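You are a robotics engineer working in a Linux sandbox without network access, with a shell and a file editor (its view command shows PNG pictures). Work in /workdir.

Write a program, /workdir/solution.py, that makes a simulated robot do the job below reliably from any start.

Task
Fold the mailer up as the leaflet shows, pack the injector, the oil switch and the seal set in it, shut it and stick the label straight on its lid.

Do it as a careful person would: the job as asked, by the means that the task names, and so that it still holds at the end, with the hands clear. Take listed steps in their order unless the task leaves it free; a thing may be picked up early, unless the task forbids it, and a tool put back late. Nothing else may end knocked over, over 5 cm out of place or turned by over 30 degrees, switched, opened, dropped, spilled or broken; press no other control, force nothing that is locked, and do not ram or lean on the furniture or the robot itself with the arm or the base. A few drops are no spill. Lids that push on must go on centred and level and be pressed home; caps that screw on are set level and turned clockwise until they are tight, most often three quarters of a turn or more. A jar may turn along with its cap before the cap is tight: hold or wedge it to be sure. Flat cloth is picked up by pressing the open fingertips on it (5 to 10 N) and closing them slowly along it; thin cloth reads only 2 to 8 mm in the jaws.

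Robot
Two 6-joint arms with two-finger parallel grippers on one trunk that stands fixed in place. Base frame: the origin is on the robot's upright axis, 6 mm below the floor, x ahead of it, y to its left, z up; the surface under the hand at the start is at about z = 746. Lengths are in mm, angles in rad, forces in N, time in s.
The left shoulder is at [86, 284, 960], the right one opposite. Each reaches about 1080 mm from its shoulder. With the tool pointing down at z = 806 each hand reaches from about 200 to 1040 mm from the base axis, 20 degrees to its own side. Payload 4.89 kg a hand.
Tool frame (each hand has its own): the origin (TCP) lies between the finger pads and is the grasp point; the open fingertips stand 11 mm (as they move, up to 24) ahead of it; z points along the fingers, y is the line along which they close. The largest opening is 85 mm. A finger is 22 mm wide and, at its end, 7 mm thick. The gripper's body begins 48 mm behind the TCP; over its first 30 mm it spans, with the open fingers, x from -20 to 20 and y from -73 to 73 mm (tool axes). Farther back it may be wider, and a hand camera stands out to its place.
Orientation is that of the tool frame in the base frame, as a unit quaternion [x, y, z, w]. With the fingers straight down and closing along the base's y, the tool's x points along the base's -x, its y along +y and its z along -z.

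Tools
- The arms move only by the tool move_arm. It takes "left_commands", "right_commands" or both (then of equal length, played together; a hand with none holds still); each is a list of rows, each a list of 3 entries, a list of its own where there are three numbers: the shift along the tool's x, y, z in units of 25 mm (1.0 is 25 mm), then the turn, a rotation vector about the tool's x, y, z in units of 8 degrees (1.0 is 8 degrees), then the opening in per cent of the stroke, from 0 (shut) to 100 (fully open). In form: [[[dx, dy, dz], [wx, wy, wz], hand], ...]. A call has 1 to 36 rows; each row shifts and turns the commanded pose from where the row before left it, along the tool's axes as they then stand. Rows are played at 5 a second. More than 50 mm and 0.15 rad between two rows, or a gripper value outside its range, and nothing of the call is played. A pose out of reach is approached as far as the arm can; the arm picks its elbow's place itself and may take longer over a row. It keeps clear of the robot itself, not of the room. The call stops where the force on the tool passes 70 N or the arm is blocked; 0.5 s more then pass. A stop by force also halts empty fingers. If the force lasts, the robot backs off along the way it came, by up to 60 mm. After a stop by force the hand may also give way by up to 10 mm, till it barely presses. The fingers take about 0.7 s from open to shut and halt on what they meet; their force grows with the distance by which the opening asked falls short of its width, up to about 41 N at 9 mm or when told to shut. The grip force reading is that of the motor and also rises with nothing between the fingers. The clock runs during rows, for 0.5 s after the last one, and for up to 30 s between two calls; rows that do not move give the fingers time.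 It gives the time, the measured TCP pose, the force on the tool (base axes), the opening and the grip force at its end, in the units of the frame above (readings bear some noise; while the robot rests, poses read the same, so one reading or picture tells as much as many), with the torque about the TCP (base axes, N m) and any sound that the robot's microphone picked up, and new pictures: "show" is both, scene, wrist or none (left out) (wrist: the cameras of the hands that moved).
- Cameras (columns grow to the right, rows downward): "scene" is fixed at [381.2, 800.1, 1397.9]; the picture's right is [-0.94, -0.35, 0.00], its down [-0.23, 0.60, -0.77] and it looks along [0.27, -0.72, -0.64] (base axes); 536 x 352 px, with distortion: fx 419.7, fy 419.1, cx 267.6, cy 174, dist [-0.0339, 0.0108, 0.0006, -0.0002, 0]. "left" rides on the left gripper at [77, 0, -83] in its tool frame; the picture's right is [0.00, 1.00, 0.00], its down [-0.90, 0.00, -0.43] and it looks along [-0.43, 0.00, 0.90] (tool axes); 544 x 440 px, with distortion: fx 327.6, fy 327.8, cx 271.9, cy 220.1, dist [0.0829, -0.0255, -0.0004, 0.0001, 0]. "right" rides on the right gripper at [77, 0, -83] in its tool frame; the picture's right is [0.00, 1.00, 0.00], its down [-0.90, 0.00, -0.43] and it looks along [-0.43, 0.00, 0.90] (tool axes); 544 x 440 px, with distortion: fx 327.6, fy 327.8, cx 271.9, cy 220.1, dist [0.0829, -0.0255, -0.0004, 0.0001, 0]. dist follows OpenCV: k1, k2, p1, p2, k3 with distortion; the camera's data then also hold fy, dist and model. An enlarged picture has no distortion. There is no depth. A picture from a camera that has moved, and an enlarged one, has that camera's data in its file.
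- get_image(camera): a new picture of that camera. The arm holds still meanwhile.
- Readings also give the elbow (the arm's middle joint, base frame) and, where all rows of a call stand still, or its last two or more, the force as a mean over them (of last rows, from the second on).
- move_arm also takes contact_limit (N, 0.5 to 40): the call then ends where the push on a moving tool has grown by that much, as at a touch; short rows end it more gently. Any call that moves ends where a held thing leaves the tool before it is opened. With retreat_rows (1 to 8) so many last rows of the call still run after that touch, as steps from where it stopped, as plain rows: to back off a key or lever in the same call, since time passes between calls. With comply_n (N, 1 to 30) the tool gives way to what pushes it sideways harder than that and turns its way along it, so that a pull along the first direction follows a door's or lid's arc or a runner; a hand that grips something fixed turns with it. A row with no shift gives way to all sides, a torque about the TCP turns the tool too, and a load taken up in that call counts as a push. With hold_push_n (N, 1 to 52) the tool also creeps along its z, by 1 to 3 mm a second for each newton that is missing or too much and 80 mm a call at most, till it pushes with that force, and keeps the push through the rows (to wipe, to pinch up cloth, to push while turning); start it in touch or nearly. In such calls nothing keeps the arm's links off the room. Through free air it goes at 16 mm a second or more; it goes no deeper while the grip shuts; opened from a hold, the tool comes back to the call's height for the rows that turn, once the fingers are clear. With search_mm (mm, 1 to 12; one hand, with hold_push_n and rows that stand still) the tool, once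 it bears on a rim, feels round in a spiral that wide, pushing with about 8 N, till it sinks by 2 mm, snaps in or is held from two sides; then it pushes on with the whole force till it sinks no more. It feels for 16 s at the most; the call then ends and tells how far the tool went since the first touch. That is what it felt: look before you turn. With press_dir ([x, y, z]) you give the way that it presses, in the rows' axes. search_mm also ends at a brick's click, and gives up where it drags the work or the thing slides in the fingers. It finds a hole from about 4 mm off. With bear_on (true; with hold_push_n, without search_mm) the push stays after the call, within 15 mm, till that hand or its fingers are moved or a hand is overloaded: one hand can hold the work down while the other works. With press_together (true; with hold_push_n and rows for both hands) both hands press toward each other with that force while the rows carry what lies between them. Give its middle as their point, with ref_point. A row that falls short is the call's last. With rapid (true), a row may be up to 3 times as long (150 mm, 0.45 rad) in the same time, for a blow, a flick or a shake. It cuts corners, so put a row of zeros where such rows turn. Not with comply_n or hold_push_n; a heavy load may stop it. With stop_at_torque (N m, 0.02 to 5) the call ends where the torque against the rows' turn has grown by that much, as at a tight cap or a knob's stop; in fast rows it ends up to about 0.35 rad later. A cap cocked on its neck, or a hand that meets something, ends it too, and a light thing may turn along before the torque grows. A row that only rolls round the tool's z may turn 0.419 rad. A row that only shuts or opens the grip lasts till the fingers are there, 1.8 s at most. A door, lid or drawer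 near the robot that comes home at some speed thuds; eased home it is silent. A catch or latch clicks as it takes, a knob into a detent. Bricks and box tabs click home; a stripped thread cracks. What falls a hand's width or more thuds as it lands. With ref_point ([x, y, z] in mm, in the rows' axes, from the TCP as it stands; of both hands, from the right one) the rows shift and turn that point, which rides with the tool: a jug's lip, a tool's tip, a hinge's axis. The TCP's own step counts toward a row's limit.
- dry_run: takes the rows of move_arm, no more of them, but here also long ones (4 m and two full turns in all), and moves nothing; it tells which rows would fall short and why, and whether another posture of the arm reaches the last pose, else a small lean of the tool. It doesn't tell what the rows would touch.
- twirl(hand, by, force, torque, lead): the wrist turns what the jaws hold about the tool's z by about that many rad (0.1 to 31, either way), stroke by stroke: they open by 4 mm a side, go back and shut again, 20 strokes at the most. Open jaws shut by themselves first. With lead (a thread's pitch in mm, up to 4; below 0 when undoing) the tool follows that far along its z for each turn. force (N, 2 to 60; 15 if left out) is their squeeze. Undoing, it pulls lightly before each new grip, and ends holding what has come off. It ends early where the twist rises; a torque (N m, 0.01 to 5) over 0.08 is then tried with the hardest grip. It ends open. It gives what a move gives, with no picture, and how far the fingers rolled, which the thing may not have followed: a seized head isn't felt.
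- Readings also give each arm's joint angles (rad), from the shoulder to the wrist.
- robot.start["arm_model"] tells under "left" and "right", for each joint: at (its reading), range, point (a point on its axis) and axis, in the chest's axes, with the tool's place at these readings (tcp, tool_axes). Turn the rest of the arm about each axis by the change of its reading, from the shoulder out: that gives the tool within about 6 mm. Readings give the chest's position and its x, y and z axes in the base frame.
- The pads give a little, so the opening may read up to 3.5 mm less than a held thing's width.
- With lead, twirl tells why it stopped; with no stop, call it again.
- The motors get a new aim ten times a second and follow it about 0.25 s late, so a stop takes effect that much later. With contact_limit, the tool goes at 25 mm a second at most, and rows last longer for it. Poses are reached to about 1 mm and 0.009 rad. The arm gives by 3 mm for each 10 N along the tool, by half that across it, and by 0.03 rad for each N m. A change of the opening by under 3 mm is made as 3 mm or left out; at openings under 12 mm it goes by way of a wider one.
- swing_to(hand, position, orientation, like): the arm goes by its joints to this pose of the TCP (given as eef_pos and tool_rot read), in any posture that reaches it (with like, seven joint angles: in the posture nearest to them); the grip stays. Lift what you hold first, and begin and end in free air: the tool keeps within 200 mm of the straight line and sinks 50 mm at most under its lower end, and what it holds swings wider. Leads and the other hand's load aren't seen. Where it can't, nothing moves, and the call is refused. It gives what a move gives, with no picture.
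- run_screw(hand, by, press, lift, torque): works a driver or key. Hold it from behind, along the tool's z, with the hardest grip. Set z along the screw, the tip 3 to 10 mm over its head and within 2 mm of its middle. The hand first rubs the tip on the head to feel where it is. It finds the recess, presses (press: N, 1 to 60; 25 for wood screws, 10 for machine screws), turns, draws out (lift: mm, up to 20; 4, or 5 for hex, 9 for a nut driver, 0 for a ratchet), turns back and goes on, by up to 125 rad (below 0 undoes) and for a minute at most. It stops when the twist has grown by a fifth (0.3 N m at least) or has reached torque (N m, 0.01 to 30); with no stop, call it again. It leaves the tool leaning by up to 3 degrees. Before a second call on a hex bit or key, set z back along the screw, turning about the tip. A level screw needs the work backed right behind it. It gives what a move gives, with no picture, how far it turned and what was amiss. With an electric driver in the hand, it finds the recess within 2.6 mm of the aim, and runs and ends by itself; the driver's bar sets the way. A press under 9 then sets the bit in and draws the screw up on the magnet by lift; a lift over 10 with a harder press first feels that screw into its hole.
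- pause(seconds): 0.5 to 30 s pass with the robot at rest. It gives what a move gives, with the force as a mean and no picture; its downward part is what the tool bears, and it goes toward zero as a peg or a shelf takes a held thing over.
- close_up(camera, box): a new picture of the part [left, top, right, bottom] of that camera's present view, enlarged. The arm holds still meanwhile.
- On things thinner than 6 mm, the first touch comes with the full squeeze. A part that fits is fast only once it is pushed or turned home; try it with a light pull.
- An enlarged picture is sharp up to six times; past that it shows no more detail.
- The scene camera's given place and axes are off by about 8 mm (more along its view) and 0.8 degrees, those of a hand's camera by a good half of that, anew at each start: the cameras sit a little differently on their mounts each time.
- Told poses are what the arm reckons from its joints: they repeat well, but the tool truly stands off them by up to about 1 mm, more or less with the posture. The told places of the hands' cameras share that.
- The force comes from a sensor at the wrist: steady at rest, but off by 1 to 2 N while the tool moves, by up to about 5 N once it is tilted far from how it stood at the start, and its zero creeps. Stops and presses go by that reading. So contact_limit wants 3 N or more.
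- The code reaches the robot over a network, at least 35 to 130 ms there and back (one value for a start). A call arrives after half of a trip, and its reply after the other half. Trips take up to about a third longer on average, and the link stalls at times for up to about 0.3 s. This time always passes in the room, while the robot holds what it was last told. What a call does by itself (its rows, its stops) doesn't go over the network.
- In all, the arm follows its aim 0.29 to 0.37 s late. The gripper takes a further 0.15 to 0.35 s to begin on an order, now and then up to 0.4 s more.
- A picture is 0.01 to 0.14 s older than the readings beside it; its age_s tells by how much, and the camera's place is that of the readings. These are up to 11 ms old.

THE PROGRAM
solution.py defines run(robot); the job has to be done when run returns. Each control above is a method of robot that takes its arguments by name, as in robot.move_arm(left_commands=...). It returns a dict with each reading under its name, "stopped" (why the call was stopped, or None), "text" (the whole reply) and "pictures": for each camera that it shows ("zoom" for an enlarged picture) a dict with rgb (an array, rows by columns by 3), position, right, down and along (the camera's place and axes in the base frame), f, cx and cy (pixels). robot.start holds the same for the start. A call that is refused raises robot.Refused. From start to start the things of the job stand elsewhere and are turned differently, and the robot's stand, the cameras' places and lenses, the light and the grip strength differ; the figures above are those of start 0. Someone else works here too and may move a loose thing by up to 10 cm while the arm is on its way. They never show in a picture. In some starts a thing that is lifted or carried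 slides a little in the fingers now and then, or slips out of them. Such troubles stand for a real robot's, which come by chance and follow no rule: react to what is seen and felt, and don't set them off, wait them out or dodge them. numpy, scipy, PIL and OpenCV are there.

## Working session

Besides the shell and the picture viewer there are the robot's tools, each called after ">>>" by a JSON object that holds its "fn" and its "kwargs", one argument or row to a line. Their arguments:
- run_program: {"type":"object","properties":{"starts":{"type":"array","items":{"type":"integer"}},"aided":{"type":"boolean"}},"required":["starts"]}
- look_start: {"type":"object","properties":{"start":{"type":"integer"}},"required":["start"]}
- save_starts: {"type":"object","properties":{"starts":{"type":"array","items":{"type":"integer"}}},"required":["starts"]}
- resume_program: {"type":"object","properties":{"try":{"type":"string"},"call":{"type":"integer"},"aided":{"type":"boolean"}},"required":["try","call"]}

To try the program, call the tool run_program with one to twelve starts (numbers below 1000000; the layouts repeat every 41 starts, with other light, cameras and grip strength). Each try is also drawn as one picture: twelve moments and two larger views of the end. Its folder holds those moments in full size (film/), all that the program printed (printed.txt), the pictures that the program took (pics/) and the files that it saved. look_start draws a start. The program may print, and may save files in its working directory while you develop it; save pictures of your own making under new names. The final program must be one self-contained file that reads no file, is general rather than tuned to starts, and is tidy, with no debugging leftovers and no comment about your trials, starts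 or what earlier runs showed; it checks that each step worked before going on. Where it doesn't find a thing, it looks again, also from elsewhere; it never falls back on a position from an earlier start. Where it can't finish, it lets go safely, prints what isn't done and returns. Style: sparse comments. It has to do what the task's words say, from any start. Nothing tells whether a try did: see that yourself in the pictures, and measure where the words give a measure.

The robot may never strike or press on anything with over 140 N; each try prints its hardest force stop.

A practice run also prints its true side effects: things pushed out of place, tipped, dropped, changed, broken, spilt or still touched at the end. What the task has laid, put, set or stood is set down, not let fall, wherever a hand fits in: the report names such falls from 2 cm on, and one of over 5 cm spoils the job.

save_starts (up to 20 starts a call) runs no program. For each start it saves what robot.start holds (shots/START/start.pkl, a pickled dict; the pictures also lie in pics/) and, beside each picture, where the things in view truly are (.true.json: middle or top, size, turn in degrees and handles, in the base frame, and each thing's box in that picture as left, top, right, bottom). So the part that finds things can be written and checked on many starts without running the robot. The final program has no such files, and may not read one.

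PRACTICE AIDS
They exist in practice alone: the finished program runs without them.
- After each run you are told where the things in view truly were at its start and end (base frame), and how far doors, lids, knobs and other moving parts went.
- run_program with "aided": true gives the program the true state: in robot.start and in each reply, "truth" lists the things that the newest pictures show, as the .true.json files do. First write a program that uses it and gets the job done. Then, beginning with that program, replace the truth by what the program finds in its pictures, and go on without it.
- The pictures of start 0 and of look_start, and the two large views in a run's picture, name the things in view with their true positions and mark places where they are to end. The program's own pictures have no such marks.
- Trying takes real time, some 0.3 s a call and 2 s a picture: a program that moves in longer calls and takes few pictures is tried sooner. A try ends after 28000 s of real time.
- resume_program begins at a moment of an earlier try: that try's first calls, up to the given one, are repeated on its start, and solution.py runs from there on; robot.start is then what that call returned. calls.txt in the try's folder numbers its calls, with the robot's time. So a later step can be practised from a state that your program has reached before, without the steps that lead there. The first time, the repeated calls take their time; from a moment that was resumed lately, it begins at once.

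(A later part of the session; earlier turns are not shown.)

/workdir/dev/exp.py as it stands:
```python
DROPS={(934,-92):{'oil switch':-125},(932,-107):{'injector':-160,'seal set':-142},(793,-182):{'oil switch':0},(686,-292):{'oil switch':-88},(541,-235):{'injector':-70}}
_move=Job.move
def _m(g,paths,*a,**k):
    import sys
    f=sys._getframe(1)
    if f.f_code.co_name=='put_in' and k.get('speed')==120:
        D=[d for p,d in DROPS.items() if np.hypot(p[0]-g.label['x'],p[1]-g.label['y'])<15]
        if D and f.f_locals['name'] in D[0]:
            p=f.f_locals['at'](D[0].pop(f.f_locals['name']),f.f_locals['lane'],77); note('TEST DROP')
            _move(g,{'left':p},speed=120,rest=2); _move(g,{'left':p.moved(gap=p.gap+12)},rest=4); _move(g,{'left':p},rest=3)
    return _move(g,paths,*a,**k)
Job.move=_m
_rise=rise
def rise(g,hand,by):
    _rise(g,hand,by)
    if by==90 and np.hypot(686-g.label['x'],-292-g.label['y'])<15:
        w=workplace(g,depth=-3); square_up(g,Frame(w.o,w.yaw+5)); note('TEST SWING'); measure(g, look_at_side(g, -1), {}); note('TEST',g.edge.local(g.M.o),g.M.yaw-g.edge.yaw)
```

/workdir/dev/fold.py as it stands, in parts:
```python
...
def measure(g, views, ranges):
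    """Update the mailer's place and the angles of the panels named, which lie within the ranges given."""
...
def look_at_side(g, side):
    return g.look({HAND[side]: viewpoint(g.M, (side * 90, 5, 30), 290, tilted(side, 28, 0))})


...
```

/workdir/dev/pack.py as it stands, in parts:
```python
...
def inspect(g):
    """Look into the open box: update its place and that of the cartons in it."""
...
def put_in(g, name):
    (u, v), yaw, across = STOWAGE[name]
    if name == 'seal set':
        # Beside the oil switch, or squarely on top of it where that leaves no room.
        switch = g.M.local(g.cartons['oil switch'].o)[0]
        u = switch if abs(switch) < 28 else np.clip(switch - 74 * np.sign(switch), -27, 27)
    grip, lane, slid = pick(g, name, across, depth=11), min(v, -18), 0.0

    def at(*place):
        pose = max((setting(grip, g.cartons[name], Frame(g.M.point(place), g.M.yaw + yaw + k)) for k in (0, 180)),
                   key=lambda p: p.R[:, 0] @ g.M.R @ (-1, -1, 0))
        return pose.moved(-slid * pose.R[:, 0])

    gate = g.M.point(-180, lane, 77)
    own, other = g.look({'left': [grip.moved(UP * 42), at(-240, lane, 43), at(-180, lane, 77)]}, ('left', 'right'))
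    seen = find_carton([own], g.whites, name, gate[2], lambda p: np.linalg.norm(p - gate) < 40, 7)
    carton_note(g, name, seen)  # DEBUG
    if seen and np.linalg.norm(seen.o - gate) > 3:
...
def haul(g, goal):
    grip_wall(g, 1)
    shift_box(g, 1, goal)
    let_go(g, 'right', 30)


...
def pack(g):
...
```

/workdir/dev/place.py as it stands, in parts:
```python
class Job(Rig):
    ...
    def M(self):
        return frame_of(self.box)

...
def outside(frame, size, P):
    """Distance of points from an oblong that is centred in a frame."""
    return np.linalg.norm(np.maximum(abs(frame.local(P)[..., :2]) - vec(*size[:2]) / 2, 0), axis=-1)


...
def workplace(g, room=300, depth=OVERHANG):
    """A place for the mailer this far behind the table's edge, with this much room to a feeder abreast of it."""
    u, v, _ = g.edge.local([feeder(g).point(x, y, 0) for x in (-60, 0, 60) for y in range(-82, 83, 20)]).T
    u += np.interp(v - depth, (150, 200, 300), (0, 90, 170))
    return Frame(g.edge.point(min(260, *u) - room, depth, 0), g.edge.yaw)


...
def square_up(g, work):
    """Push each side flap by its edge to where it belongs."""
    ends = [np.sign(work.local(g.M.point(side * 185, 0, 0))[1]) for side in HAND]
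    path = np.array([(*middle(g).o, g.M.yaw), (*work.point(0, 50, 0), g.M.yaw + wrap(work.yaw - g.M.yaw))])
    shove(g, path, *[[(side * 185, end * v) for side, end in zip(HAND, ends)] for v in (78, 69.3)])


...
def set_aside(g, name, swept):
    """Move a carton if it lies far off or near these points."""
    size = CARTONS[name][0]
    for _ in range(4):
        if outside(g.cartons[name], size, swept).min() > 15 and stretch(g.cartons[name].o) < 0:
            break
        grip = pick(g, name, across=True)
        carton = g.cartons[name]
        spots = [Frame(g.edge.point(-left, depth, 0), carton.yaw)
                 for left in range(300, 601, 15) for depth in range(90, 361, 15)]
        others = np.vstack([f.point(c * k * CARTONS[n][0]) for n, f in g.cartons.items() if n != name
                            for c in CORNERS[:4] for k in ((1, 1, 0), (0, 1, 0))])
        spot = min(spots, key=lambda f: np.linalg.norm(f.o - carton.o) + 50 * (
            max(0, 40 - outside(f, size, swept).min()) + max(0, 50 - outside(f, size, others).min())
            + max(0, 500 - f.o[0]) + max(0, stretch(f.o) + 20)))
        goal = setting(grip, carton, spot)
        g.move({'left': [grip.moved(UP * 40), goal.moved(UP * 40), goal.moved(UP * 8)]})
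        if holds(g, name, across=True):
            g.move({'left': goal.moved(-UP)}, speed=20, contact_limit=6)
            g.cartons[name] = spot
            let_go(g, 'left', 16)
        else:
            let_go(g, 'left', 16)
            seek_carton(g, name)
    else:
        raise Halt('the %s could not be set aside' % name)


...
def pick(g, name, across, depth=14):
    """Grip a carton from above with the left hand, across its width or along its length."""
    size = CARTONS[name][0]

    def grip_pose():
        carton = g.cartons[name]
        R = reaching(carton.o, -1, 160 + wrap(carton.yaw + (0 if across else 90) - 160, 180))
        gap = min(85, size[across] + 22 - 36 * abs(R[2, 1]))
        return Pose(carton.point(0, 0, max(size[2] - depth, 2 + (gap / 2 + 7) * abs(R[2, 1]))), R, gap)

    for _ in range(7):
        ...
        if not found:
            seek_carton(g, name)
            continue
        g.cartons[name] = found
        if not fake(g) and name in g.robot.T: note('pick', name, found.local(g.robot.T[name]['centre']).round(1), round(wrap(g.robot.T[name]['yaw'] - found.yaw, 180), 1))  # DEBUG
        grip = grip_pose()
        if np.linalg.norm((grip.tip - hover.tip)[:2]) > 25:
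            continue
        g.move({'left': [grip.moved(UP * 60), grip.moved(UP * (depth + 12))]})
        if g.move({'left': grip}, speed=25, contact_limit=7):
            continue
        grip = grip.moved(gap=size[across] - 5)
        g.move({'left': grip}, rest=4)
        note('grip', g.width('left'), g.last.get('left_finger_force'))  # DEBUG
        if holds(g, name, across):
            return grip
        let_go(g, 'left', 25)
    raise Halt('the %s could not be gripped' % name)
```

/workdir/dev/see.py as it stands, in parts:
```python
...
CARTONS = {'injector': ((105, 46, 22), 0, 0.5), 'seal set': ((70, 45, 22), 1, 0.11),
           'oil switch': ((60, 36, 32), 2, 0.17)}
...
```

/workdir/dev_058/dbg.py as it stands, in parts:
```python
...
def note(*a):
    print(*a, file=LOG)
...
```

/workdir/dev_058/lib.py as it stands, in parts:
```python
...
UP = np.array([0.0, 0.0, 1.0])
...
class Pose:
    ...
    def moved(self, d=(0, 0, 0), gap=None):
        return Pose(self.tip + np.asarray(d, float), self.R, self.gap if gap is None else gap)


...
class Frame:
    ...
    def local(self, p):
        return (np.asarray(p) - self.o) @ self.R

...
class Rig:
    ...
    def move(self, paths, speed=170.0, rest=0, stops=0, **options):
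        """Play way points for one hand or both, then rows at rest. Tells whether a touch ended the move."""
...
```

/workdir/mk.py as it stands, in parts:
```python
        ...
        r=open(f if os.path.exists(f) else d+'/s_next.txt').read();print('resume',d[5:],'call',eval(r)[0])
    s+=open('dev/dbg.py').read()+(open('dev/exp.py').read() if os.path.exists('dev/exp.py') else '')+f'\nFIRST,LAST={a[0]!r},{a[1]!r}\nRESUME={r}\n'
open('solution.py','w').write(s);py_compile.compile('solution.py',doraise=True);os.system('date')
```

```bash
cd /workdir && cat dev/lib.py dev/geom.py dev/dbg.py
```

```text
"""Folds a roll-end mailer, packs three cartons in it, shuts it and labels its lid."""
import re

import cv2
import numpy as np
from scipy.ndimage import maximum_filter1d
from scipy.optimize import least_squares
from scipy.spatial.transform import Rotation as Rot

UP = np.array([0.0, 0.0, 1.0])
HAND = {1: 'right', -1: 'left'}


def vec(*a):
    return np.array(a, float)


def unit(a):
    a = np.asarray(a, float)
    return a / np.linalg.norm(a)


def turn(axis, deg):
    return cv2.Rodrigues(np.eye(3)['xyz'.index(axis)] * np.radians(deg))[0]


def sind(a):
    return np.sin(np.radians(a))


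def cosd(a):
    return np.cos(np.radians(a))


def wrap(a, period=360.0):
    return (a + period / 2) % period - period / 2


def aim(z, x):
    """Tool axes with the fingers along z and the camera on the side of x."""
    z = unit(z)
    y = unit(np.cross(z, x))
    return np.column_stack([np.cross(y, z), y, z])


def tip_length(gap):
    """How far the fingertips stand ahead of the TCP at this opening."""
    return np.sqrt(57.5 ** 2 - (gap / 2 - 5.5) ** 2) - 33.0


class Halt(Exception):
    pass


class Pose:
    """Point midway between the fingertips, tool axes and opening in mm."""

    def __init__(self, tip, R, gap):
        self.tip, self.R, self.gap = np.asarray(tip, float), R, float(gap)

    @property
    def tcp(self):
        return self.tip - self.R[:, 2] * tip_length(self.gap)

    def moved(self, d=(0, 0, 0), gap=None):
        return Pose(self.tip + np.asarray(d, float), self.R, self.gap if gap is None else gap)


def between(a, b, t):
    rv = Rot.from_matrix(a.R.T @ b.R).as_rotvec()
    return Pose(a.tip + t * (b.tip - a.tip), a.R @ Rot.from_rotvec(t * rv).as_matrix(), a.gap + t * (b.gap - a.gap))


class Frame:
    def __init__(self, origin, yaw):
        self.o, self.yaw, self.R = np.asarray(origin, float), yaw, turn('z', yaw)

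    def point(self, *p):
        return self.o + self.R @ np.array(p, float).ravel()

    def local(self, p):
        return (np.asarray(p) - self.o) @ self.R

    def pose(self, tip, R, gap=0.0):
        return Pose(self.point(tip), self.R @ R, gap)


def rows_along(poses):
    return [[(a.R.T @ (b.tcp - a.tcp) / 25).tolist(),
             (Rot.from_matrix(a.R.T @ b.R).as_rotvec(degrees=True) / 8).tolist(),
             float(np.clip(b.gap / 0.85, 0, 100))] for a, b in zip(poses, poses[1:])]


class Rig:
    def __init__(self, robot):
        self.robot, self.last = robot, robot.start
        self.at = {h: self.measured(h, min(85.0, self.width(h))) for h in HAND.values()}
        self.clicks = 0

    def measured(self, h, gap=None):
        gap = self.at[h].gap if gap is None else gap
        R = Rot.from_quat(self.last[h + '_tool_rot']).as_matrix()
        return Pose(np.array(self.last[h + '_eef_pos']) + R[:, 2] * tip_length(gap), R, gap)

    def force(self, h):
        return np.array(self.last[h + '_ft_force'])

    def width(self, h):
        return self.last[h + '_grip_width']

    def reaches(self, h, poses):
        return 'fall short' not in self.robot.dry_run(**{h + '_commands': rows_along([self.at[h]] + poses)})['text']

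    def move(self, paths, speed=170.0, rest=0, stops=0, **options):
        """Play way points for one hand or both, then rows at rest. Tells whether a touch ended the move."""
        paths = {h: [p] if isinstance(p, Pose) else list(p) for h, p in paths.items()}
        track = {h: [self.at[h]] for h in paths}
        for k in range(max(len(p) for p in paths.values())):
            legs = {h: (track[h][-1], p[min(k, len(p) - 1)]) for h, p in paths.items()}
            n = max(max(np.linalg.norm(b.tip - a.tip) / min(speed / 5, 42), abs(b.gap - a.gap) / 30,
                        Rot.from_matrix(a.R.T @ b.R).magnitude() / 0.14) for a, b in legs.values())
            n = max(1, int(np.ceil(n - 1e-6)))
            for h, (a, b) in legs.items():
                track[h] += [between(a, b, (i + 1) / n) for i in range(n)]
        track = {h: t[1:] + [t[-1]] * rest for h, t in track.items()}
        rows = {h + '_commands': rows_along([self.at[h]] + t[:36]) for h, t in track.items()}
        self.last = self.robot.move_arm(**rows, **options)
        text, total = self.last['text'], len(next(iter(track.values())))
        self.clicks += sum(line.count('click') for line in text.splitlines() if line.startswith('heard'))
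        short = 'out of reach' in text
        cut = re.search(r'row (\d+)', text) if short or self.last['stopped'] else None
        played = min(total, int(cut.group(1)) if cut else 36)
        self.at.update({h: t[played - 1] for h, t in track.items()})
        ahead = {h: t[played:] for h, t in track.items()}
        if cut:
            # A stop leaves both hands where they stand.
            ahead = {h: [p] + ahead.get(h, []) for h, p in self.at.items()}
            self.at = {h: self.measured(h) for h in self.at}
        log(self, paths)  # DEBUG
        if 'as much as was asked' in text:
            return True
        if short:
            raise Halt('a pose is out of reach')
        idle = any('(%s hand)' % h in text for h in self.at if h not in paths)
        if self.last['stopped'] and (stops > 3 or not (idle or 'left the tool' in text)):
            raise Halt('the arm was %s' % self.last['stopped'].split(';')[0])
        return bool(played < total or cut) and self.move(ahead, speed, 0, stops + bool(cut), **options)


# The blank, flat, in its own frame: x to the right, y toward the lid, z up from the table.
# name: (parent, point on the crease, way the panel extends, outline)
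def both_halves(half):
    return half + [(-x, y) for x, y in reversed(half)]


PANELS = {
    'base': (None, (0, 0), (0, 1), both_halves([(103.2, -61.5), (103.2, 61.5)])),
    'front': ('base', (0, -61.5), (0, -1),
              both_halves([(4, -111.8), (8.5, -115.5), (10.5, -122.3), (100, -122.3), (100, -61.5)])),
    'back': ('base', (0, 61.5), (0, 1), both_halves([(100, 61.5), (100, 122.6)])),
    'lid': ('back', (0, 122.6), (0, 1), both_halves([(92, 122.6), (92, 242.3)])),
    'tuck': ('lid', (0, 242.3), (0, 1),
             both_halves([(87.5, 242.3), (87.5, 277), (84.5, 286.5), (77, 294.4), (66, 297.5)])),
}
EAR = [(100, 65), (110, 65.5), (152.5, 65.6), (157.3, 70), (157.3, 105), (133, 118), (100, 121)]
WING = [(92, 125.5), (104, 127.8), (117, 136.8), (131, 153.3), (144, 176), (144, 217.5), (92, 236.4)]
for side in (1, -1):
    for name, parent, crease, outline in (
            ('front ear', 'front', 100, [(x, -y) for x, y in reversed(EAR)]),
            ('back ear', 'back', 100, EAR),
            ('wing', 'lid', 92, WING),
            ('outer', 'base', 103.2, [(103.2, -62.5), (164.2, -62.5), (164.2, 62.5), (103.2, 62.5)]),
            ('top', ('outer', side), 164.2, [(164.2, -59), (171.1, -59), (171.1, 59), (164.2, 59)]),
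            ('inner', ('top', side), 171.1, [(171.1, -59), (230.3, -56), (230.3, 56), (171.1, 59)])):
        PANELS[name, side] = (parent, (side * crease, 0), (side, 0), [(side * x, y) for x, y in outline][::side])


def panel_frame(name, angles, panels=PANELS):
    """Turn and shift that take a point of the flat blank to its place in the folded one."""
    parent, crease, way, _ = panels[name]
    if parent is None:
        return np.eye(3), np.zeros(3)
    R0, t0 = panel_frame(parent, angles, panels)
    R = cv2.Rodrigues(vec(way[1], -way[0], 0) * np.radians(angles.get(name, 0.0)))[0]
    pivot = vec(*crease, 1.5)
    return R0 @ R, t0 + R0 @ (pivot - R @ pivot)


def lean(tilt, toward, camera):
    """Tool axes with the wrist leaning toward a bearing and the camera on the side of another."""
    axis = vec(-sind(toward), cosd(toward), 0)
    return Rot.from_rotvec(axis * np.radians(tilt)).as_matrix() @ aim(-UP, (cosd(camera), sind(camera), 0))


# Corners of the shut fingers' ends, from the point between the tips.
TIP_HULL = np.array([(sx * x, sy * y, z) for sx in (1, -1) for sy in (1, -1) for x, y, z in
                     ((6, 7.3, 0), (9.5, 7.3, -1.5), (11, 7.3, -5), (7, 12.5, -6.5), (7, 14.3, -12))])


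def touching(point, push, R):
    """Where the tip of shut fingers stands when they bear on a face at a point."""
    hull = TIP_HULL @ R.T
    depth = hull @ push
    weight = np.exp(depth - depth.max())
    contact = weight @ hull / weight.sum()
    return np.asarray(point, float) - contact - push * (depth.max() - contact @ push)


def behind(name, spot, angles, R):
    """Tip position of shut fingers that bear on a panel's outer face."""
    Rp, t = panel_frame(name, angles)
    return touching(Rp @ vec(*spot, 0) + t, Rp[:, 2], R)


def slant(side, tilt, toward, camera):
    """As lean, with bearings given for the right hand and mirrored for the left."""
    return lean(tilt, *[a if side > 0 else 180 - a for a in (toward, camera)])


def tilted(side, out, forward):
    """Tool axes with the camera toward the robot, leaning outward from the mailer and toward the robot."""
    return turn('y', side * out) @ turn('x', forward) @ lean(0, 0, -90)


import pickle, time, traceback
LOG = open('log.txt', 'w', buffering=1)
def note(*a):
    print(*a, file=LOG)
def fake(g): return type(g.robot).__name__=='Fake'
def short(n):
    return (n if isinstance(n,str) else 'RL'[n[1]<0]+n[0]).replace('mailer ','').replace('right ','R').replace('left ','L').replace(' wall','').replace('wall ','').replace('lid wing','wing').replace(' flap','').replace('ack ear','e').replace('ront ear','e')
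def log(g, hands):
    r = g.last
    extra = [l for l in r['text'].split('\n') if not l.startswith(('time_s', 'left_', 'right_', 'chest', 'left joints', 'right joints'))]
    s = 't=%.1f' % r['time_s']
    M = g.M if getattr(g,'box',None) else Frame((0, 0, 0), 0)
    f = lambda a: ','.join('%.0f' % x for x in a)
    for h in [h for h in g.at if h in hands or np.linalg.norm(g.force(h))>45]:
        m = g.measured(h)
        s += ' | %s %s e %s F %s g %.1f' % (h[0], f(M.local(m.tip)), f((m.tip - g.at[h].tip) @ M.R), f(g.force(h) @ M.R), r[h + '_grip_width'])
    note(s.replace('-0,','0,').replace('-0 ','0 '), *[e[:110] for e in extra])
class Spy:
    def __init__(s, robot): s.r=robot; s.start=robot.start; s.Refused=robot.Refused; s.n=0; s.T={}; s.all={}
    def __getattr__(s, name):
        def call(**k):
            s.n+=1; r=getattr(s.r,name)(**k)
            if name=='move_arm': s.T={}
            if r.get('pictures'):
                s.T.update({t['name']:t for t in r.get('truth',[])}); s.all.update(s.T)
            return r
        return call
def versus(g,tag,keys=()):
    """Compare the belief with the truth of the newest pictures."""
    if fake(g): return
    T=g.robot.T; m=T.get('mailer'); A={short(n):t['now'] for n,t in T.items() if 'now' in t}
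    s='SEE %s'%tag
    if m: s+=' err %.1f,%.1f,%.1f %.1fd t%d'%(*g.M.local(vec(*m['centre'])-UP*1.5),wrap(m['yaw']-g.M.yaw),m['tilt'])
    s+=''.join(' %s=%.0f/%s'%(short(k),g.box[k],'%.0f'%A.pop(short(k)) if short(k) in A else '?') for k in keys)
    note(s,'|',' '.join('%s=%.0f'%kv for kv in sorted(A.items()) if abs(kv[1])>1.5 and abs(kv[1]-90)>3.5))
def tell(g,tag,*cams):
    if fake(g): return
    for c in cams: g.robot.get_image(camera=c)
    versus(g,tag)
def carton_note(g,name,f):
    if fake(g): return
    t=g.robot.T.get(name); fm=lambda o,y:'%.1f,%.1f,%.0f %.0fd'%(*g.M.local(o),wrap(y-g.M.yaw,180))
    if f or (t and in_box(g,t['centre'])): note('CART',name,fm(f.o,f.yaw) if f else None,'/',fm(t['centre'],t['yaw'])+' t%d'%t['tilt'] if t else '')
def lab(g,tag,L):
    if fake(g): return
    g.robot.get_image(camera='right')
    t=g.robot.T.get('label'); f=g.robot.T.get('label feeder'); s=lambda a:','.join('%.0f'%x for x in a)
    note('LAB',tag,t and '%s y%.0f t%d z%s'%(s(L.local(t['centre'])),wrap(t['yaw']-L.yaw),t['tilt'],s(vec(*t['foot_top_z'])-L.o[2])) or '',f and 'feed %s t%d'%(s(frame_of(g.label).local(f['centre'])),f['tilt']) or '','F',s(g.force('right')@L.R),g.width('right'))
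def keep(g,views):
    if fake(g): return
    pickle.dump(dict(views=[(v.hand,v.raw) for v in views],poses={h:vars(g.measured(h)) for h in g.at},T=dict(g.robot.T),state=freeze(g)),open('v%03d.pkl'%g.robot.n,'wb'))
def freeze(g):
    def f(x):
        if isinstance(x,Pose): return ('Pose',x.tip.tolist(),x.R.tolist(),x.gap)
        if isinstance(x,Frame): return ('Frame',x.o.tolist(),float(x.yaw))
        if isinstance(x,dict): return {k:f(v) for k,v in x.items()}
        if isinstance(x,np.ndarray): return ('array',x.tolist())
        return x.item() if isinstance(x,np.generic) else x
    return f({k:v for k,v in vars(g).items() if k not in('robot','last')})
def thaw(x):
    if isinstance(x,dict): return {k:thaw(v) for k,v in x.items()}
    if isinstance(x,tuple) and x[0]=='Pose': return Pose(x[1],np.array(x[2]),x[3])
    if isinstance(x,tuple) and x[0]=='Frame': return Frame(*x[1:])
    if isinstance(x,tuple) and x[0]=='array': return np.array(x[1])
    return x
def run(robot):
    g = Job(Spy(robot))
    names=[f.__name__ for _,f in STEPS]
    if RESUME: vars(g).update(thaw(RESUME[1])); g.robot.n=RESUME[0]
    try:
        for _,f in STEPS[names.index(FIRST):names.index(LAST)+1]:
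            note('STAGE',f.__name__,g.robot.n,'t=%.0f'%g.last['time_s'])
            open('s_%s.txt'%f.__name__,'w').write(repr((g.robot.n,freeze(g))))
            f(g)
        note('DONE',g.robot.n,'t=%.0f'%g.last['time_s'])
        open('s_next.txt','w').write(repr((g.robot.n,freeze(g))))
    except Halt as e:
        note('HALT', e); withdraw(g)
    except Exception:
        note('CRASH', traceback.format_exc())
    if g.box: tell(g,'end','scene','left','right')
```

```bash
cd /workdir && grep -n "TEST\|HALT\|STAGE" runs/065_start27/log.txt; tail -60 runs/065_start27/log.txt | cut -c1-200; ls runs/065_start27/pics | tail -12
```

```text
1:STAGE survey 0 t=0
14:STAGE place_blank 18 t=25
57:STAGE raise_back 53 t=88
83:STAGE raise_front 78 t=146
95:STAGE right_wall 89 t=178
120:STAGE right_latch 115 t=234
136:STAGE left_wall 130 t=257
156:STAGE left_roll 149 t=304
177:STAGE pack 171 t=342
228:TEST DROP
283:HALT the oil switch could not be gripped
t=415.5 | l -125,-18,98 e 0,0,0 F -1,1,0 g 42.8
t=416.9 | l -125,-18,98 e 0,0,0 F -1,0,0 g 30.8
t=419.6 | l 54,-19,66 e 0,-1,0 F -1,0,1 g 30.8
t=421.5 | l 54,-19,67 e 0,-1,0 F 0,0,0 g 42.0
t=422.9 | l 54,-19,153 e 0,-1,1 F -1,0,0 g 42.0
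t=425.8 | r 166,-16,261 e 0,1,-1 F -1,0,0 g 0.0 | l -166,-17,262 e 0,0,0 F -1,1,-1 g 0.0
SEE measure 0.84 err -1.0,0.7,0.4 -0.3d t0 | Linner=86
tcarton injector [  1.5 695.  105.8  94.2]
CART injector -23.2,31.0,3 1d / -23.4,30.0,14 1d t0
t=428.9 | r 343,-136,426 e -1,1,0 F 0,0,0 g 0.0 | l -196,-107,426 e 0,0,0 F -1,0,0 g 0.0
tcarton oil switch [  2.1 638.8 203.4   2.6]
t=432.9 | r 99,-7,31 e -1,1,-1 F 0,0,0 g 40.3
t=435.1 | r 100,-7,31 e 0,1,-1 F 1,-1,0 g 9.5
t=437.0 | r 100,-7,32 e 0,1,0 F 0,0,0 g 9.5
t=438.9 | r 100,-8,31 e 0,0,-1 F 0,0,0 g 30.5
t=440.1 | r 100,-8,121 e 0,0,-1 F 0,0,-1 g 30.5
t=443.4 | l -188,-17,118 e 0,-1,0 F 0,0,1 g 58.0
tcarton oil switch [  1.5 638.8 204.9 182.1]
pick oil switch [-0.2 -0.  15.9] -0.1
t=444.8 | l -190,-17,44 e 0,0,0 F 0,0,0 g 58.0
t=446.7 | l -190,-17,18 e 0,0,0 F -1,0,1 g 58.0
t=448.3 | l -190,-17,18 e 0,0,0 F 0,0,0 g 31.1
grip 31.1 0.1
t=449.8 | l -190,-17,19 e 0,-1,1 F -1,0,0 g 56.0
t=451.1 | l -190,-18,108 e 0,-1,0 F -1,0,0 g 56.0
t=452.8 | l -190,-18,118 e 0,-1,0 F -1,1,0 g 59.1
tcarton oil switch [  2.8 708.2 181.9   2. ]
pick oil switch [ 0.8  0.1 15.9] -1.0
t=454.8 | l -162,51,118 e 0,0,0 F -1,0,0 g 59.1
tcarton oil switch [  1.6 708.1 182.1   1.3]
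pick oil switch [ 0.9 -0.2 15.9] -0.3
t=456.2 | l -163,50,44 e 0,-1,0 F -1,0,0 g 59.1
t=457.5 | l -162,51,39 e 0,0,0 F -1,0,0 g 59.1 stopped in row 4 (left hand): the force on the tool changed by as much as was asked; the commanded pose now li
t=459.4 | l -163,51,118 e 0,0,0 F -1,0,0 g 59.1
tcarton oil switch [  1.5 708.4 182.    1.5]
pick oil switch [ 0.6 -0.  15.9] -0.5
t=460.8 | l -162,51,44 e 0,0,0 F -1,-1,0 g 59.1
t=462.0 | l -162,51,40 e 0,0,0 F -1,0,1 g 59.1 stopped in row 4 (left hand): the force on the tool changed by as much as was asked; the commanded pose now li
t=463.9 | l -162,51,118 e 0,0,0 F -1,0,0 g 59.1
tcarton oil switch [  1.6 708.2 181.8   1.1]
pick oil switch [ 0.8  0.2 15.9] -0.1
t=465.3 | l -163,50,44 e -1,-1,0 F -1,0,0 g 59.1
t=466.7 | l -162,51,39 e 0,0,0 F -1,0,2 g 59.1 stopped in row 4 (left hand): the force on the tool changed by as much as was asked; the commanded pose now li
t=468.5 | l -161,50,117 e 1,-1,-1 F -1,0,0 g 59.1
tcarton oil switch [  1.6 708.1 182.  181.2]
pick oil switch [-0.9 -0.  15.9] -0.2
t=469.9 | l -161,49,43 e 1,-2,-1 F -1,0,0 g 59.1
t=471.3 | l -162,50,39 e 0,0,0 F -1,0,1 g 59.1 stopped in row 4 (left hand): the force on the tool changed by as much as was asked; the commanded pose now li
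t=473.1 | l -161,51,118 e 1,0,0 F -1,0,0 g 59.1
tcarton oil switch [  1.6 707.9 182.    1.3]
pick oil switch [ 1.1 -0.  15.9] -0.3
t=474.6 | l -161,50,44 e 1,-1,0 F 0,0,1 g 59.1
t=475.9 | l -161,52,40 e 0,0,0 F -1,0,1 g 59.1 stopped in row 4 (left hand): the force on the tool changed by as much as was asked; the commanded pose now li
HALT the oil switch could not be gripped
t=477.4 | r 100,-8,121 e 0,0,0 F 1,0,0 g 44.5
t=481.8 | r 99,-8,212 e -1,0,0 F 0,0,0 g 44.5
t=482.9 | l -162,51,39 e 0,0,0 F -1,0,0 g 59.1 stopped in row 3 (left hand): the force on the tool changed by as much as was asked; the commanded pose now li
t=484.4 | l -161,52,43 e 1,1,4 F -1,0,8 g 73.1
t=492.1 | l -160,51,211 e 2,0,-1 F 0,0,0 g 73.1
SEE end err -1.9,2.1,0.4 -1.8d t0 | Linner=86
289_left.json
289_left.png
293_left.json
293_left.png
298_left.json
298_left.png
306_scene.json
306_scene.png
307_left.json
307_left.png
308_right.json
308_right.png
```

```bash
cd /workdir && tail -36 runs/065_start35/log.txt | cut -c1-200; ls runs/065_start35/pics | grep png | tail -12
```

```text
t=69.9 | r 10,-101,50 e 0,-1,0 F 0,-1,0 g 0.0
t=71.7 | r 43,14,13 e 0,-1,0 F -1,1,0 g 0.0
t=73.2 | r 43,15,4 e 0,0,13 F 2,-3,28 g 0.0
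t=76.5 | l -69,131,185 e 0,0,1 F 2,2,1 g 0.0
SEE up err 0.6,-4.0,1.1 -2.1d t0 | back=66 lid=12
t=79.0 | l -69,255,70 e 0,0,1 F 2,0,0 g 0.0
t=80.3 | r 44,14,30 e 0,-1,0 F 0,1,-1 g 0.0
t=82.3 | r 198,14,12 e 0,-1,0 F -1,0,0 g 0.0
t=83.8 | r 198,13,3 e 0,-2,13 F 0,-7,32 g 0.0
t=84.9 | r 198,13,3 e 0,-2,20 F 3,-12,50 g 0.0
t=90.8 | r 198,14,3 e 0,-1,20 F 3,-12,50 g 0.0 | l -70,-52,159 e -1,-1,0 F 2,1,1 g 0.0
t=93.5 | r 198,14,3 e 0,-1,20 F 2,-12,51 g 0.0 | l 1,43,37 e -1,0,0 F -1,3,1 g 0.0
t=101.4 | r 198,14,3 e 0,-1,20 F 3,-11,50 g 0.0 | l 1,32,23 e -1,1,5 F -2,3,14 g 0.0
t=103.4 | r 198,14,3 e 0,-1,20 F 3,-11,50 g 0.0 | l 1,32,23 e -1,1,5 F -2,3,14 g 0.0
SEE held 158 err 0.6,-5.0,1.1 -2.1d t0 | Lbe=-20 Rbe=-20 back=145
t=104.6 | r 198,14,3 e 0,-1,20 F 2,-12,50 g 0.0 | l 1,42,35 e 0,0,-1 F -1,1,0 g 0.0
t=107.3 | r 198,14,3 e 0,-1,20 F 3,-11,50 g 0.0 | l -70,-51,159 e -1,0,0 F 2,0,0 g 0.0
t=110.5 | r 198,14,3 e 0,-1,20 F 2,-12,51 g 0.0 | l -69,175,164 e 0,0,0 F 1,0,1 g 0.0
t=114.6 | r 198,14,3 e 0,-1,20 F 3,-12,51 g 0.0 | l -245,64,245 e 0,-1,0 F 2,0,1 g 0.0
SEE measure 0.73 err -0.7,-0.3,1.1 -0.5d t0 back=84/84 Rbe=-10/-6 Lbe=-7/? | 
t=116.8 | r 196,24,73 e 0,-1,0 F -1,0,0 g 0.0
t=120.7 | r 185,-79,12 e 0,-1,0 F 0,0,0 g 4.0 | l -186,77,12 e -1,-1,0 F -1,1,-1 g 4.0
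t=121.8 | r 185,-79,-1 e 0,-1,0 F 0,-1,1 g 4.0 | l -186,78,1 e -1,0,1 F 0,0,4 g 3.5
t=124.8 | r 203,-66,0 e 0,-1,0 F -1,0,0 g 4.0 | l -181,29,0 e 0,0,1 F -1,2,3 g 4.0
t=126.8 | r 204,-74,41 e 0,-1,0 F 0,0,0 g 9.9 | l -182,37,41 e -1,-1,0 F 0,1,-1 g 9.9
TEST SWING
t=128.7 | l -174,31,188 e 0,0,0 F 1,1,0 g 0.0 heard: thud
t=130.1 | l -174,31,228 e 0,-1,0 F 1,0,0 g 0.0
t=133.7 | l -174,31,188 e -1,0,0 F 1,0,0 g 0.0
SEARCHED
HALT the mailer is not as expected
t=135.8 | r 185,-79,41 e 0,-1,0 F -1,0,0 g 24.0
t=143.4 | r 185,-79,215 e 0,-1,0 F 0,0,0 g 24.0
t=145.3 | l -174,31,187 e 0,-1,0 F 0,0,0 g 14.1
t=147.2 | l -174,31,215 e 0,-1,-1 F 0,0,0 g 14.1
SEE end err 286.8,-271.0,-643.9 -51.2d t128 | 
035_left.png
042_right.png
043_left.png
055_scene.png
068_left.png
075_left.png
084_left.png
086_left.png
088_left.png
095_scene.png
096_left.png
097_right.png
```

```bash
cd /workdir && python3 - <<'E'
import re
p=open('dev/place.py').read()
p=p.replace('''    """Grip a carton from above with the left hand, across its width or along its length."""
''','''    """Grip a carton from above with the left hand, across its width or along its length. None if the way is barred."""
''')
p=p.replace('''        g.move({'left': [grip.moved(UP * 60), grip.moved(UP * (depth + 12))]})
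        if g.move({'left': grip}, speed=25, contact_limit=7):
            continue
''','''        g.move({'left': [grip.moved(UP * 60), grip.moved(UP * (depth + 12))]})
        if g.move({'left': grip}, speed=25, contact_limit=7):
            g.move({'left': g.at['left'].moved(UP * 140)})
            return None
''')
p=p.replace('''        grip = pick(g, name, across=True)
        carton = g.cartons[name]
''','''        grip, carton = pick(g, name, across=True), g.cartons[name]
        if not grip:
            continue
''').replace('''    size = CARTONS[name][0]
    for _ in range(4):
        if outside(g.cartons[name], size, swept)''','''    size = CARTONS[name][0]
    for _ in range(6):
        if outside(g.cartons[name], size, swept)''')
open('dev/place.py','w').write(p)
p=open('dev/pack.py').read()
p=p.replace('''    grip, lane, slid = pick(g, name, across, depth=11), min(v, -18), 0.0
''','''    grip, lane, slid = pick(g, name, across, depth=11), min(v, -18), 0.0
    if not grip:
        return
''')
open('dev/pack.py','w').write(p)
open('dev/exp.py','w').write('''
_rise=rise
def rise(g,hand,by):
    _rise(g,hand,by)
    if by==90 and np.hypot(686-g.label['x'],-292-g.label['y'])<15:
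        w=workplace(g,depth=8); square_up(g,Frame(w.o,w.yaw+3)); note('TEST SWING'); measure(g, look_at_side(g, -1), {}); note('TEST',g.edge.local(g.M.o),g.M.yaw-g.edge.yaw)
_stow=stow
def stow(g,name):
    if name=='oil switch' and np.hypot(932-g.label['x'],-107-g.label['y'])<8:
        haul(g,Frame(g.cartons[name].o*(1,1,0)+UP*g.box['z']+g.M.R@(165,-45,0),g.M.yaw)); inspect(g); note('TEST NEAR')
    _stow(g,name)
''')
E
cat dev/shut.py dev/label.py; python3 mk.py survey stick_label
```

```text
def spot_on(name, spot, angles, face=0.0):
    """A point of a panel in the box's frame; the outer face is at 0, the inner at 3."""
    R, t = panel_frame(name, {'back': 89.3, **angles})
    return R @ vec(*spot, face) + t


def tuck_grip(g, side, tuck, r, gap):
    """The jaws astride the tuck flap, their tips this far from its crease."""
    R = turn('x', tuck) @ slant(side, 22, 0, 0)
    return g.M.pose(spot_on('tuck', (side * 35, 242.3 + r), {'tuck': tuck}, 1.5), R, gap)


def pinch_tuck(g, side):
    g.move({HAND[side]: [tuck_grip(g, side, 0, r, 44) for r in (85, 24)]})
    g.move({HAND[side]: tuck_grip(g, side, 0, 24, 0)}, rest=4)


def on_wing(g, side, angle):
    R = tilted(side, np.interp(angle, (0, 160), (38, 30)), np.interp(angle, (0, 60, 160), (-8, 12, 22)))
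    return g.M.pose(behind(('wing', side), (side * 134, 200), {'back': 89.3, ('wing', side): angle}, R), R)


def fold_wing(g, side):
    """Bend a wing well past square while the other hand holds the lid."""
    hand, wing, bend = HAND[side], ('wing', side), 157
    pinch_tuck(g, -side)
    for _ in range(4):
        start = g.box[wing] - 20
        g.move({hand: [on_wing(g, side, start).moved(g.M.R @ (side * 70, 0, 90)), on_wing(g, side, start)]})
        g.box[wing] = bend
        g.move({hand: [on_wing(g, side, a) for a in np.linspace(start, bend, 12)]}, speed=60, rest=30)
        tell(g, 'held %d' % bend, hand, 'scene')  # DEBUG
        g.box[wing] = 93
        g.move({hand: [on_wing(g, side, a) for a in np.linspace(bend, 60, 6)]}, speed=70)
        measure(g, g.look({hand: [backed_off(g.at[hand], 70), lookout(g, side)]}), {wing: (-20, 125)})
        if g.box[wing] > 88:
            return
        bend = min(172, bend + 1.3 * (94 - g.box[wing]))
    raise Halt('the %s wing does not stay folded' % hand)


def release_tuck(g, side, tuck):
    g.move({HAND[side]: tuck_grip(g, side, tuck, 24, 40)}, rest=3)
    g.move({HAND[side]: [tuck_grip(g, side, tuck, 85, 40), lookout(g, side)]})


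def fold_wings(g):
    fold_wing(g, -1)
    release_tuck(g, 1, 0)
    fold_wing(g, 1)


def fold_tuck(g):
    """Break the tuck flap's crease, but leave it the spring that will hold the lid shut."""
    grip_wall(g, 1, -25, 22)
    g.box['tuck'] = 84
    g.move({'left': [tuck_grip(g, -1, a, 24, 0) for a in np.linspace(0, 84, 12)]}, rest=15)
    tell(g, 'held', 'right', 'scene')  # DEBUG
    g.box['tuck'] = 42
    g.move({'left': [tuck_grip(g, -1, a, 24, 0) for a in np.linspace(84, 42, 7)]})
    release_tuck(g, -1, 42)
    g.move({'right': g.at['right'].moved(gap=36)}, rest=3)
    g.move({'right': backed_off(g.at['right'], 110)})
    measure(g, g.look({HAND[s]: lookout(g, s, -14) for s in HAND}), {'tuck': (10, 90)})


def astride(g, lid, tuck, r, b):
    """One fingertip on the tuck flap and one on the lid, this far from the crease between them."""
    front, back = [spot_on(name, (0, 242.3 + d), {'lid': lid, 'tuck': tuck}) for name, d in (('tuck', r), ('lid', -b))]
    span = back - front
    R = turn('x', np.degrees(np.arctan2(span[2], span[1]))) @ lean(15, 0, 0)
    return g.M.pose((front + back) / 2 - 1.2 * R[:, 2], R, np.linalg.norm(span))


def swing_lid(g, bend):
    """Bring the lid over, with the tuck flap bent in far enough to pass inside the front wall."""
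    R, lid = lean(34, 145, 125), min(g.box['lid'], 48)
    stop = g.M.pose(behind('back', (0, 103), {'back': 89.3}, R), R)
    g.move({'left': [stop.moved(g.M.R @ d) for d in ((-170, -40, 130), (-150, 30, 40))]})
    stages = [(lid, 92, 36, 12), (max(lid, 20), 92, 36, 20), (50, bend, 35, 42), (64, bend, 35, 50),
              (70, bend - 9, 34, 50), (80, 96, 15, 55), (88, 91, -1, 60)]
    first, Q = astride(g, *stages[0]), g.M.R @ turn('x', lid)
    legs = [[first.moved(Q @ (0, 12, 22), 56), first.moved(Q @ (0, 8, 8), 54), first]]
    legs += [[astride(g, *s) for s in np.linspace(a, b, 7)[1:]] for a, b in zip(stages, stages[1:])]
    g.move({'right': [first.moved(Q @ (z - 30, 14, z), 56) for z in (85, 56)]})
    for k, leg in enumerate(legs):
        if k == (2 if lid < 20 else 0):
            g.move({'left': stop.moved(g.M.R @ (0, 20, 0))}, speed=100)
            g.move({'left': stop}, speed=40)
        g.box.update(zip(('lid', 'tuck'), stages[k]))  # DEBUG
        g.move({'right': leg}, speed=50)
        tell(g, 'lid %d F %s' % (g.box['lid'], (g.force('right') @ g.M.R).round()), 'right')  # DEBUG
        if g.force('right')[2] > 13:
            break
    g.move({'right': [g.at['right'].moved(UP * z) for z in (40, 90)], 'left': stop.moved(g.M.R @ (0, 20, 10))})


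def press_lid(g):
    R = tilted(1, 10, 0)
    g.move({'right': [above(g.M, (0, -45), R, z) for z in (130, 100)]})
    g.box.update(lid=91, tuck=89)  # DEBUG
    g.move({'right': above(g.M, (0, -45), R, 54)}, speed=20, contact_limit=10)
    g.move({'right': g.at['right']}, rest=15)
    tell(g, 'pressed', 'right')  # DEBUG
    home = 58 < g.M.local(g.measured('right').tip)[2] < 67
    g.move({'right': g.at['right'].moved(UP * 20)}, speed=30)
    return home


def look_at_box(g):
    return g.look({HAND[s]: over(g, HAND[s], lookout(g, s)) for s in HAND})


def lid_is_down(g, views):
    """Whether the table shows where the far corner of a gaping lid would be. Updates the lid's angle."""
    down = False
    for side, view in zip(HAND, views):
        P = np.array([[g.M.point(spot_on('lid', (-side * 82, v), {'lid': 72})) for v in range(205, 236, 5)]])
        red, _, blue = np.median(view.sample(view.smooth, view.project(P))[0], axis=0) / g.whites[view.hand]
        note('gape %.2f' % (blue / red))  # DEBUG
        down |= blue < 0.85 * red
    g.box['tuck'] = 91 if down else 62
    measure(g, views, {'lid': (75, 96) if down else (15, 70)})
    return down


def shut(g):
    g.box['lid'] = 0
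    for bend in (120, 125, 130):
        swing_lid(g, bend)
        if lid_is_down(g, look_at_box(g)):
            home = press_lid(g)
            if lid_is_down(g, look_at_box(g)):
                if not home:
                    raise Halt('the lid does not go home')
                g.box.update(lid=91, tuck=89)
                return
    raise Halt('the lid does not stay shut')


LABEL_PLACE = (20, 1.5, 62.5)
PINCHES = [turn('x', 90 - slope) @ lean(skew, 0, 0) for slope, skew in ((35, 0), (45, 0), (40, -22), (55, -35))]


def on_label(frame, R, shift=(0, 0, 0), roll=0, gap=0):
    """The jaws on the label's front right corner, which they bend up; roll lifts its right end."""
    fold, Q = vec(18.3, 0, 0), turn('y', -roll)
    tip = vec(40, -15.3, 1.2) - 20 * unit(R[:, 2] * (0, 1, 1))
    return frame.pose(fold + Q @ (tip - fold) + shift, Q @ R, gap)


def flat_picture(view, origin, R, margin=0):
    """The lettered part of a label that lies in this plane, at one pixel to the millimetre."""
    u, v = np.meshgrid(np.arange(-50.0 - margin, 51 + margin), np.arange(-13.0 - margin, 43 + margin))
    return view.sample(view.blue, view.project(origin + np.dstack([u, v]) @ R[:, :2].T))


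def find_lettering(view, lettering, place, slope=0):
    """The frame of the label, which lies near this place with its front raised by the slope."""
    raised, best = turn('x', -slope), []
    origin = place.point(vec(0, 46, 1) - 46 * raised[:, 1])
    for yaw in np.arange(-25, 25.1, 0.5):
        picture = flat_picture(view, origin, place.R @ raised @ turn('z', yaw), 35)
        _, score, _, (u, v) = cv2.minMaxLoc(cv2.matchTemplate(picture, lettering, cv2.TM_CCOEFF_NORMED))
        best.append((score, u - 35, v - 35, yaw))
    score, u, v, yaw = max(best)
    note('lettering', np.round(max(best), 2))  # DEBUG
    return Frame(place.point(turn('z', yaw) @ (u, v, 0)), place.yaw + yaw) if score > 0.5 else None


def locate_label(g):
    """Update the label's place on the feeder and return a picture of its lettering."""
    wider = overviews(g)
    for _ in range(4):
        square = Frame(frame_of(g.label).o, -90)
        views = [g.look({'right': over(g, 'right', viewpoint(square, (0, 0, 0), 250, tilted(1, out, 20)))})[0]
                 for out in (22, -4)]
        state = LABEL.fit(g.label, views, PLACE, (14, 8, 4, 2.5, 2))
        note('label support %.2f' % LABEL.support(state, views).mean())  # DEBUG
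        if LABEL.support(state, views).mean() > 0.7:
            g.label = state
            return flat_picture(views[1], frame_of(state).o, frame_of(state).R)
        g.label = spot_label(next(wider), g.whites, g.box['z']) or g.label
    raise Halt('the label was not found on its feeder')


def peel_path(place, R):
    return [on_label(place, R, shift, roll) for shift, roll in
            [((0, 0, 0), a) for a in range(5, 31, 5)] + [((0, 0, 10), 30), ((0, 5, 25), 30)]]


def peel(g):
    """Take the label off its feeder, starting at its right end. Returns the tool's axes on it and its lettering."""
    for _ in range(4):
        lettering = locate_label(g)
        L = frame_of(g.label)
        R = next((R for R in PINCHES if g.reaches('right', [on_label(L, R, (0, -32, -15))] + peel_path(L, R))), None)
        if R is None:
            raise Halt('the label is out of reach')
        drop = vec(40, -39, -8) + 9 * abs(R[:, 1]) - L.local(on_label(L, R).tip)
        views = g.look({'right': [on_label(L, R, drop + (0, -22, z), gap=18) for z in (70, 25)]})
        note('label support %.2f' % LABEL.support(g.label, views, reach=6).mean())  # DEBUG
        if LABEL.support(g.label, views, reach=6).mean() < 0.6:
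            continue
        g.move({'right': [on_label(L, R, d, gap=18) for d in (drop - (0, 22, 0), drop, (0, 0, 0))]}, speed=30, rest=1)
        g.move({'right': on_label(L, R)}, rest=4)
        lab(g, 'shut', L)  # DEBUG
        if g.move({'right': peel_path(L, R)}, speed=15, contact_limit=10):
            g.move({'right': on_label(L, R)}, speed=15)
            open_on_label(g, L, R)
            continue
        lab(g, 'peeled', L)  # DEBUG
        g.move({'right': [on_label(L, R, (0, 30, z)) for z in (55, 85)]}, speed=50, rest=2)
        lab(g, 'hanging', L)  # DEBUG
        if LABEL.support(g.label, g.look(hands=['right']), reach=4).mean() < 0.6:
            return R, lettering
    raise Halt('the label would not come off its feeder')


def open_on_label(g, frame, R):
    clear = on_label(frame, R, 3 * abs(R[:, 1]), gap=14)
    g.move({'right': clear}, rest=4)
    g.move({'right': backed_off(clear, 35)}, speed=25)


def hinged(frame, R, *slopes):
    """The hand's poses while the label's rear edge lies in its place and its front is raised by these slopes."""
    return [on_label(frame, R, (0, 61 * (1 - cosd(a)), 61 * sind(a))) for a in slopes]


def lay_label(g, R, lettering):
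    """Set the hanging label's rear edge on the lid and swing the rest down about it."""
    aimed = Frame(g.M.point(LABEL_PLACE), g.M.yaw)
    g.move({'right': hinged(aimed, R, 55)[0].moved(g.M.R @ (90, 0, 50))}, speed=120)
    measure(g, g.look({'left': lookout(g, -1)}), {})
    aimed = place = Frame(g.M.point(LABEL_PLACE), g.M.yaw)
    for attempt in range(4):
        down = hinged(aimed, R, 55, 40, 30, 20, 12)
        g.move({'right': down[0].moved(UP * 25)}, speed=100)
        g.move({'right': down}, speed=30, rest=2)
        seen = (find_lettering(g.look(hands=['left'])[0], lettering, place, 12)
                or find_lettering(g.look({'left': lookout(g, -1, -14)})[0], lettering, place, 12))
        lab(g, 'low', place)  # DEBUG
        if not seen:
            raise Halt('the label is not seen over the lid')
        if attempt == 3 or (np.linalg.norm(seen.o - place.o) < 4 and abs(seen.yaw - place.yaw) < 2):
            break
        g.move({'right': down[::-1] + [down[0].moved(UP * 25)]}, speed=30)
        aimed = Frame(place.point(seen.local(aimed.o)), aimed.yaw + place.yaw - seen.yaw)
    g.move({'right': hinged(aimed, R, 6, 0)}, speed=20)
    return place, aimed


def put_label_back(g, R):
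    down = hinged(frame_of(g.label), R, 55, 40, 20, 0)
    g.move({'right': over(g, 'right', down[0], 165) + down[1:]}, speed=50)
    open_on_label(g, frame_of(g.label), R)


def stick_label(g):
    R, lettering = peel(g)
    try:
        place, aimed = lay_label(g, R, lettering)
    except Halt:
        put_label_back(g, R)
        raise
    aside, upright = tilted(-1, 25, -10), tilted(-1, 0, 0)
    g.move({'left': [above(place, (-8, 4), aside, z) for z in (60, 8)]})
    g.move({'left': above(place, (-8, 4), aside, -4)}, speed=20, rest=1)
    open_on_label(g, aimed, R)
    g.move({'right': [g.at['right'].moved(g.M.R @ (60, 0, 50)), lookout(g, 1)]})
    g.move({'left': g.at['left'].moved(UP * 16)}, speed=30)
    for v in (0, 32, -32):
        dabs = [above(place, (u, v), upright, z + v / 40) for u in (0, -38, 38) for z in [8] + 4 * [-5.5] + [8]]
        g.move({'left': dabs}, speed=35)
        lab(g, 'dabbed', place)  # DEBUG
    views = look_at_box(g)
    if not lid_is_down(g, views):
        raise Halt('the lid has come open')
    place = Frame(g.M.point(LABEL_PLACE), g.M.yaw)
    seen = find_lettering(views[0], lettering, place, -1.5) or find_lettering(views[1], lettering, place, -1.5)
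    if not seen or abs(seen.yaw - place.yaw) > 4 or np.linalg.norm(seen.o - place.o) > 12:
        raise Halt('the label does not sit straight on the lid')
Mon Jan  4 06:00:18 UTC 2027
```

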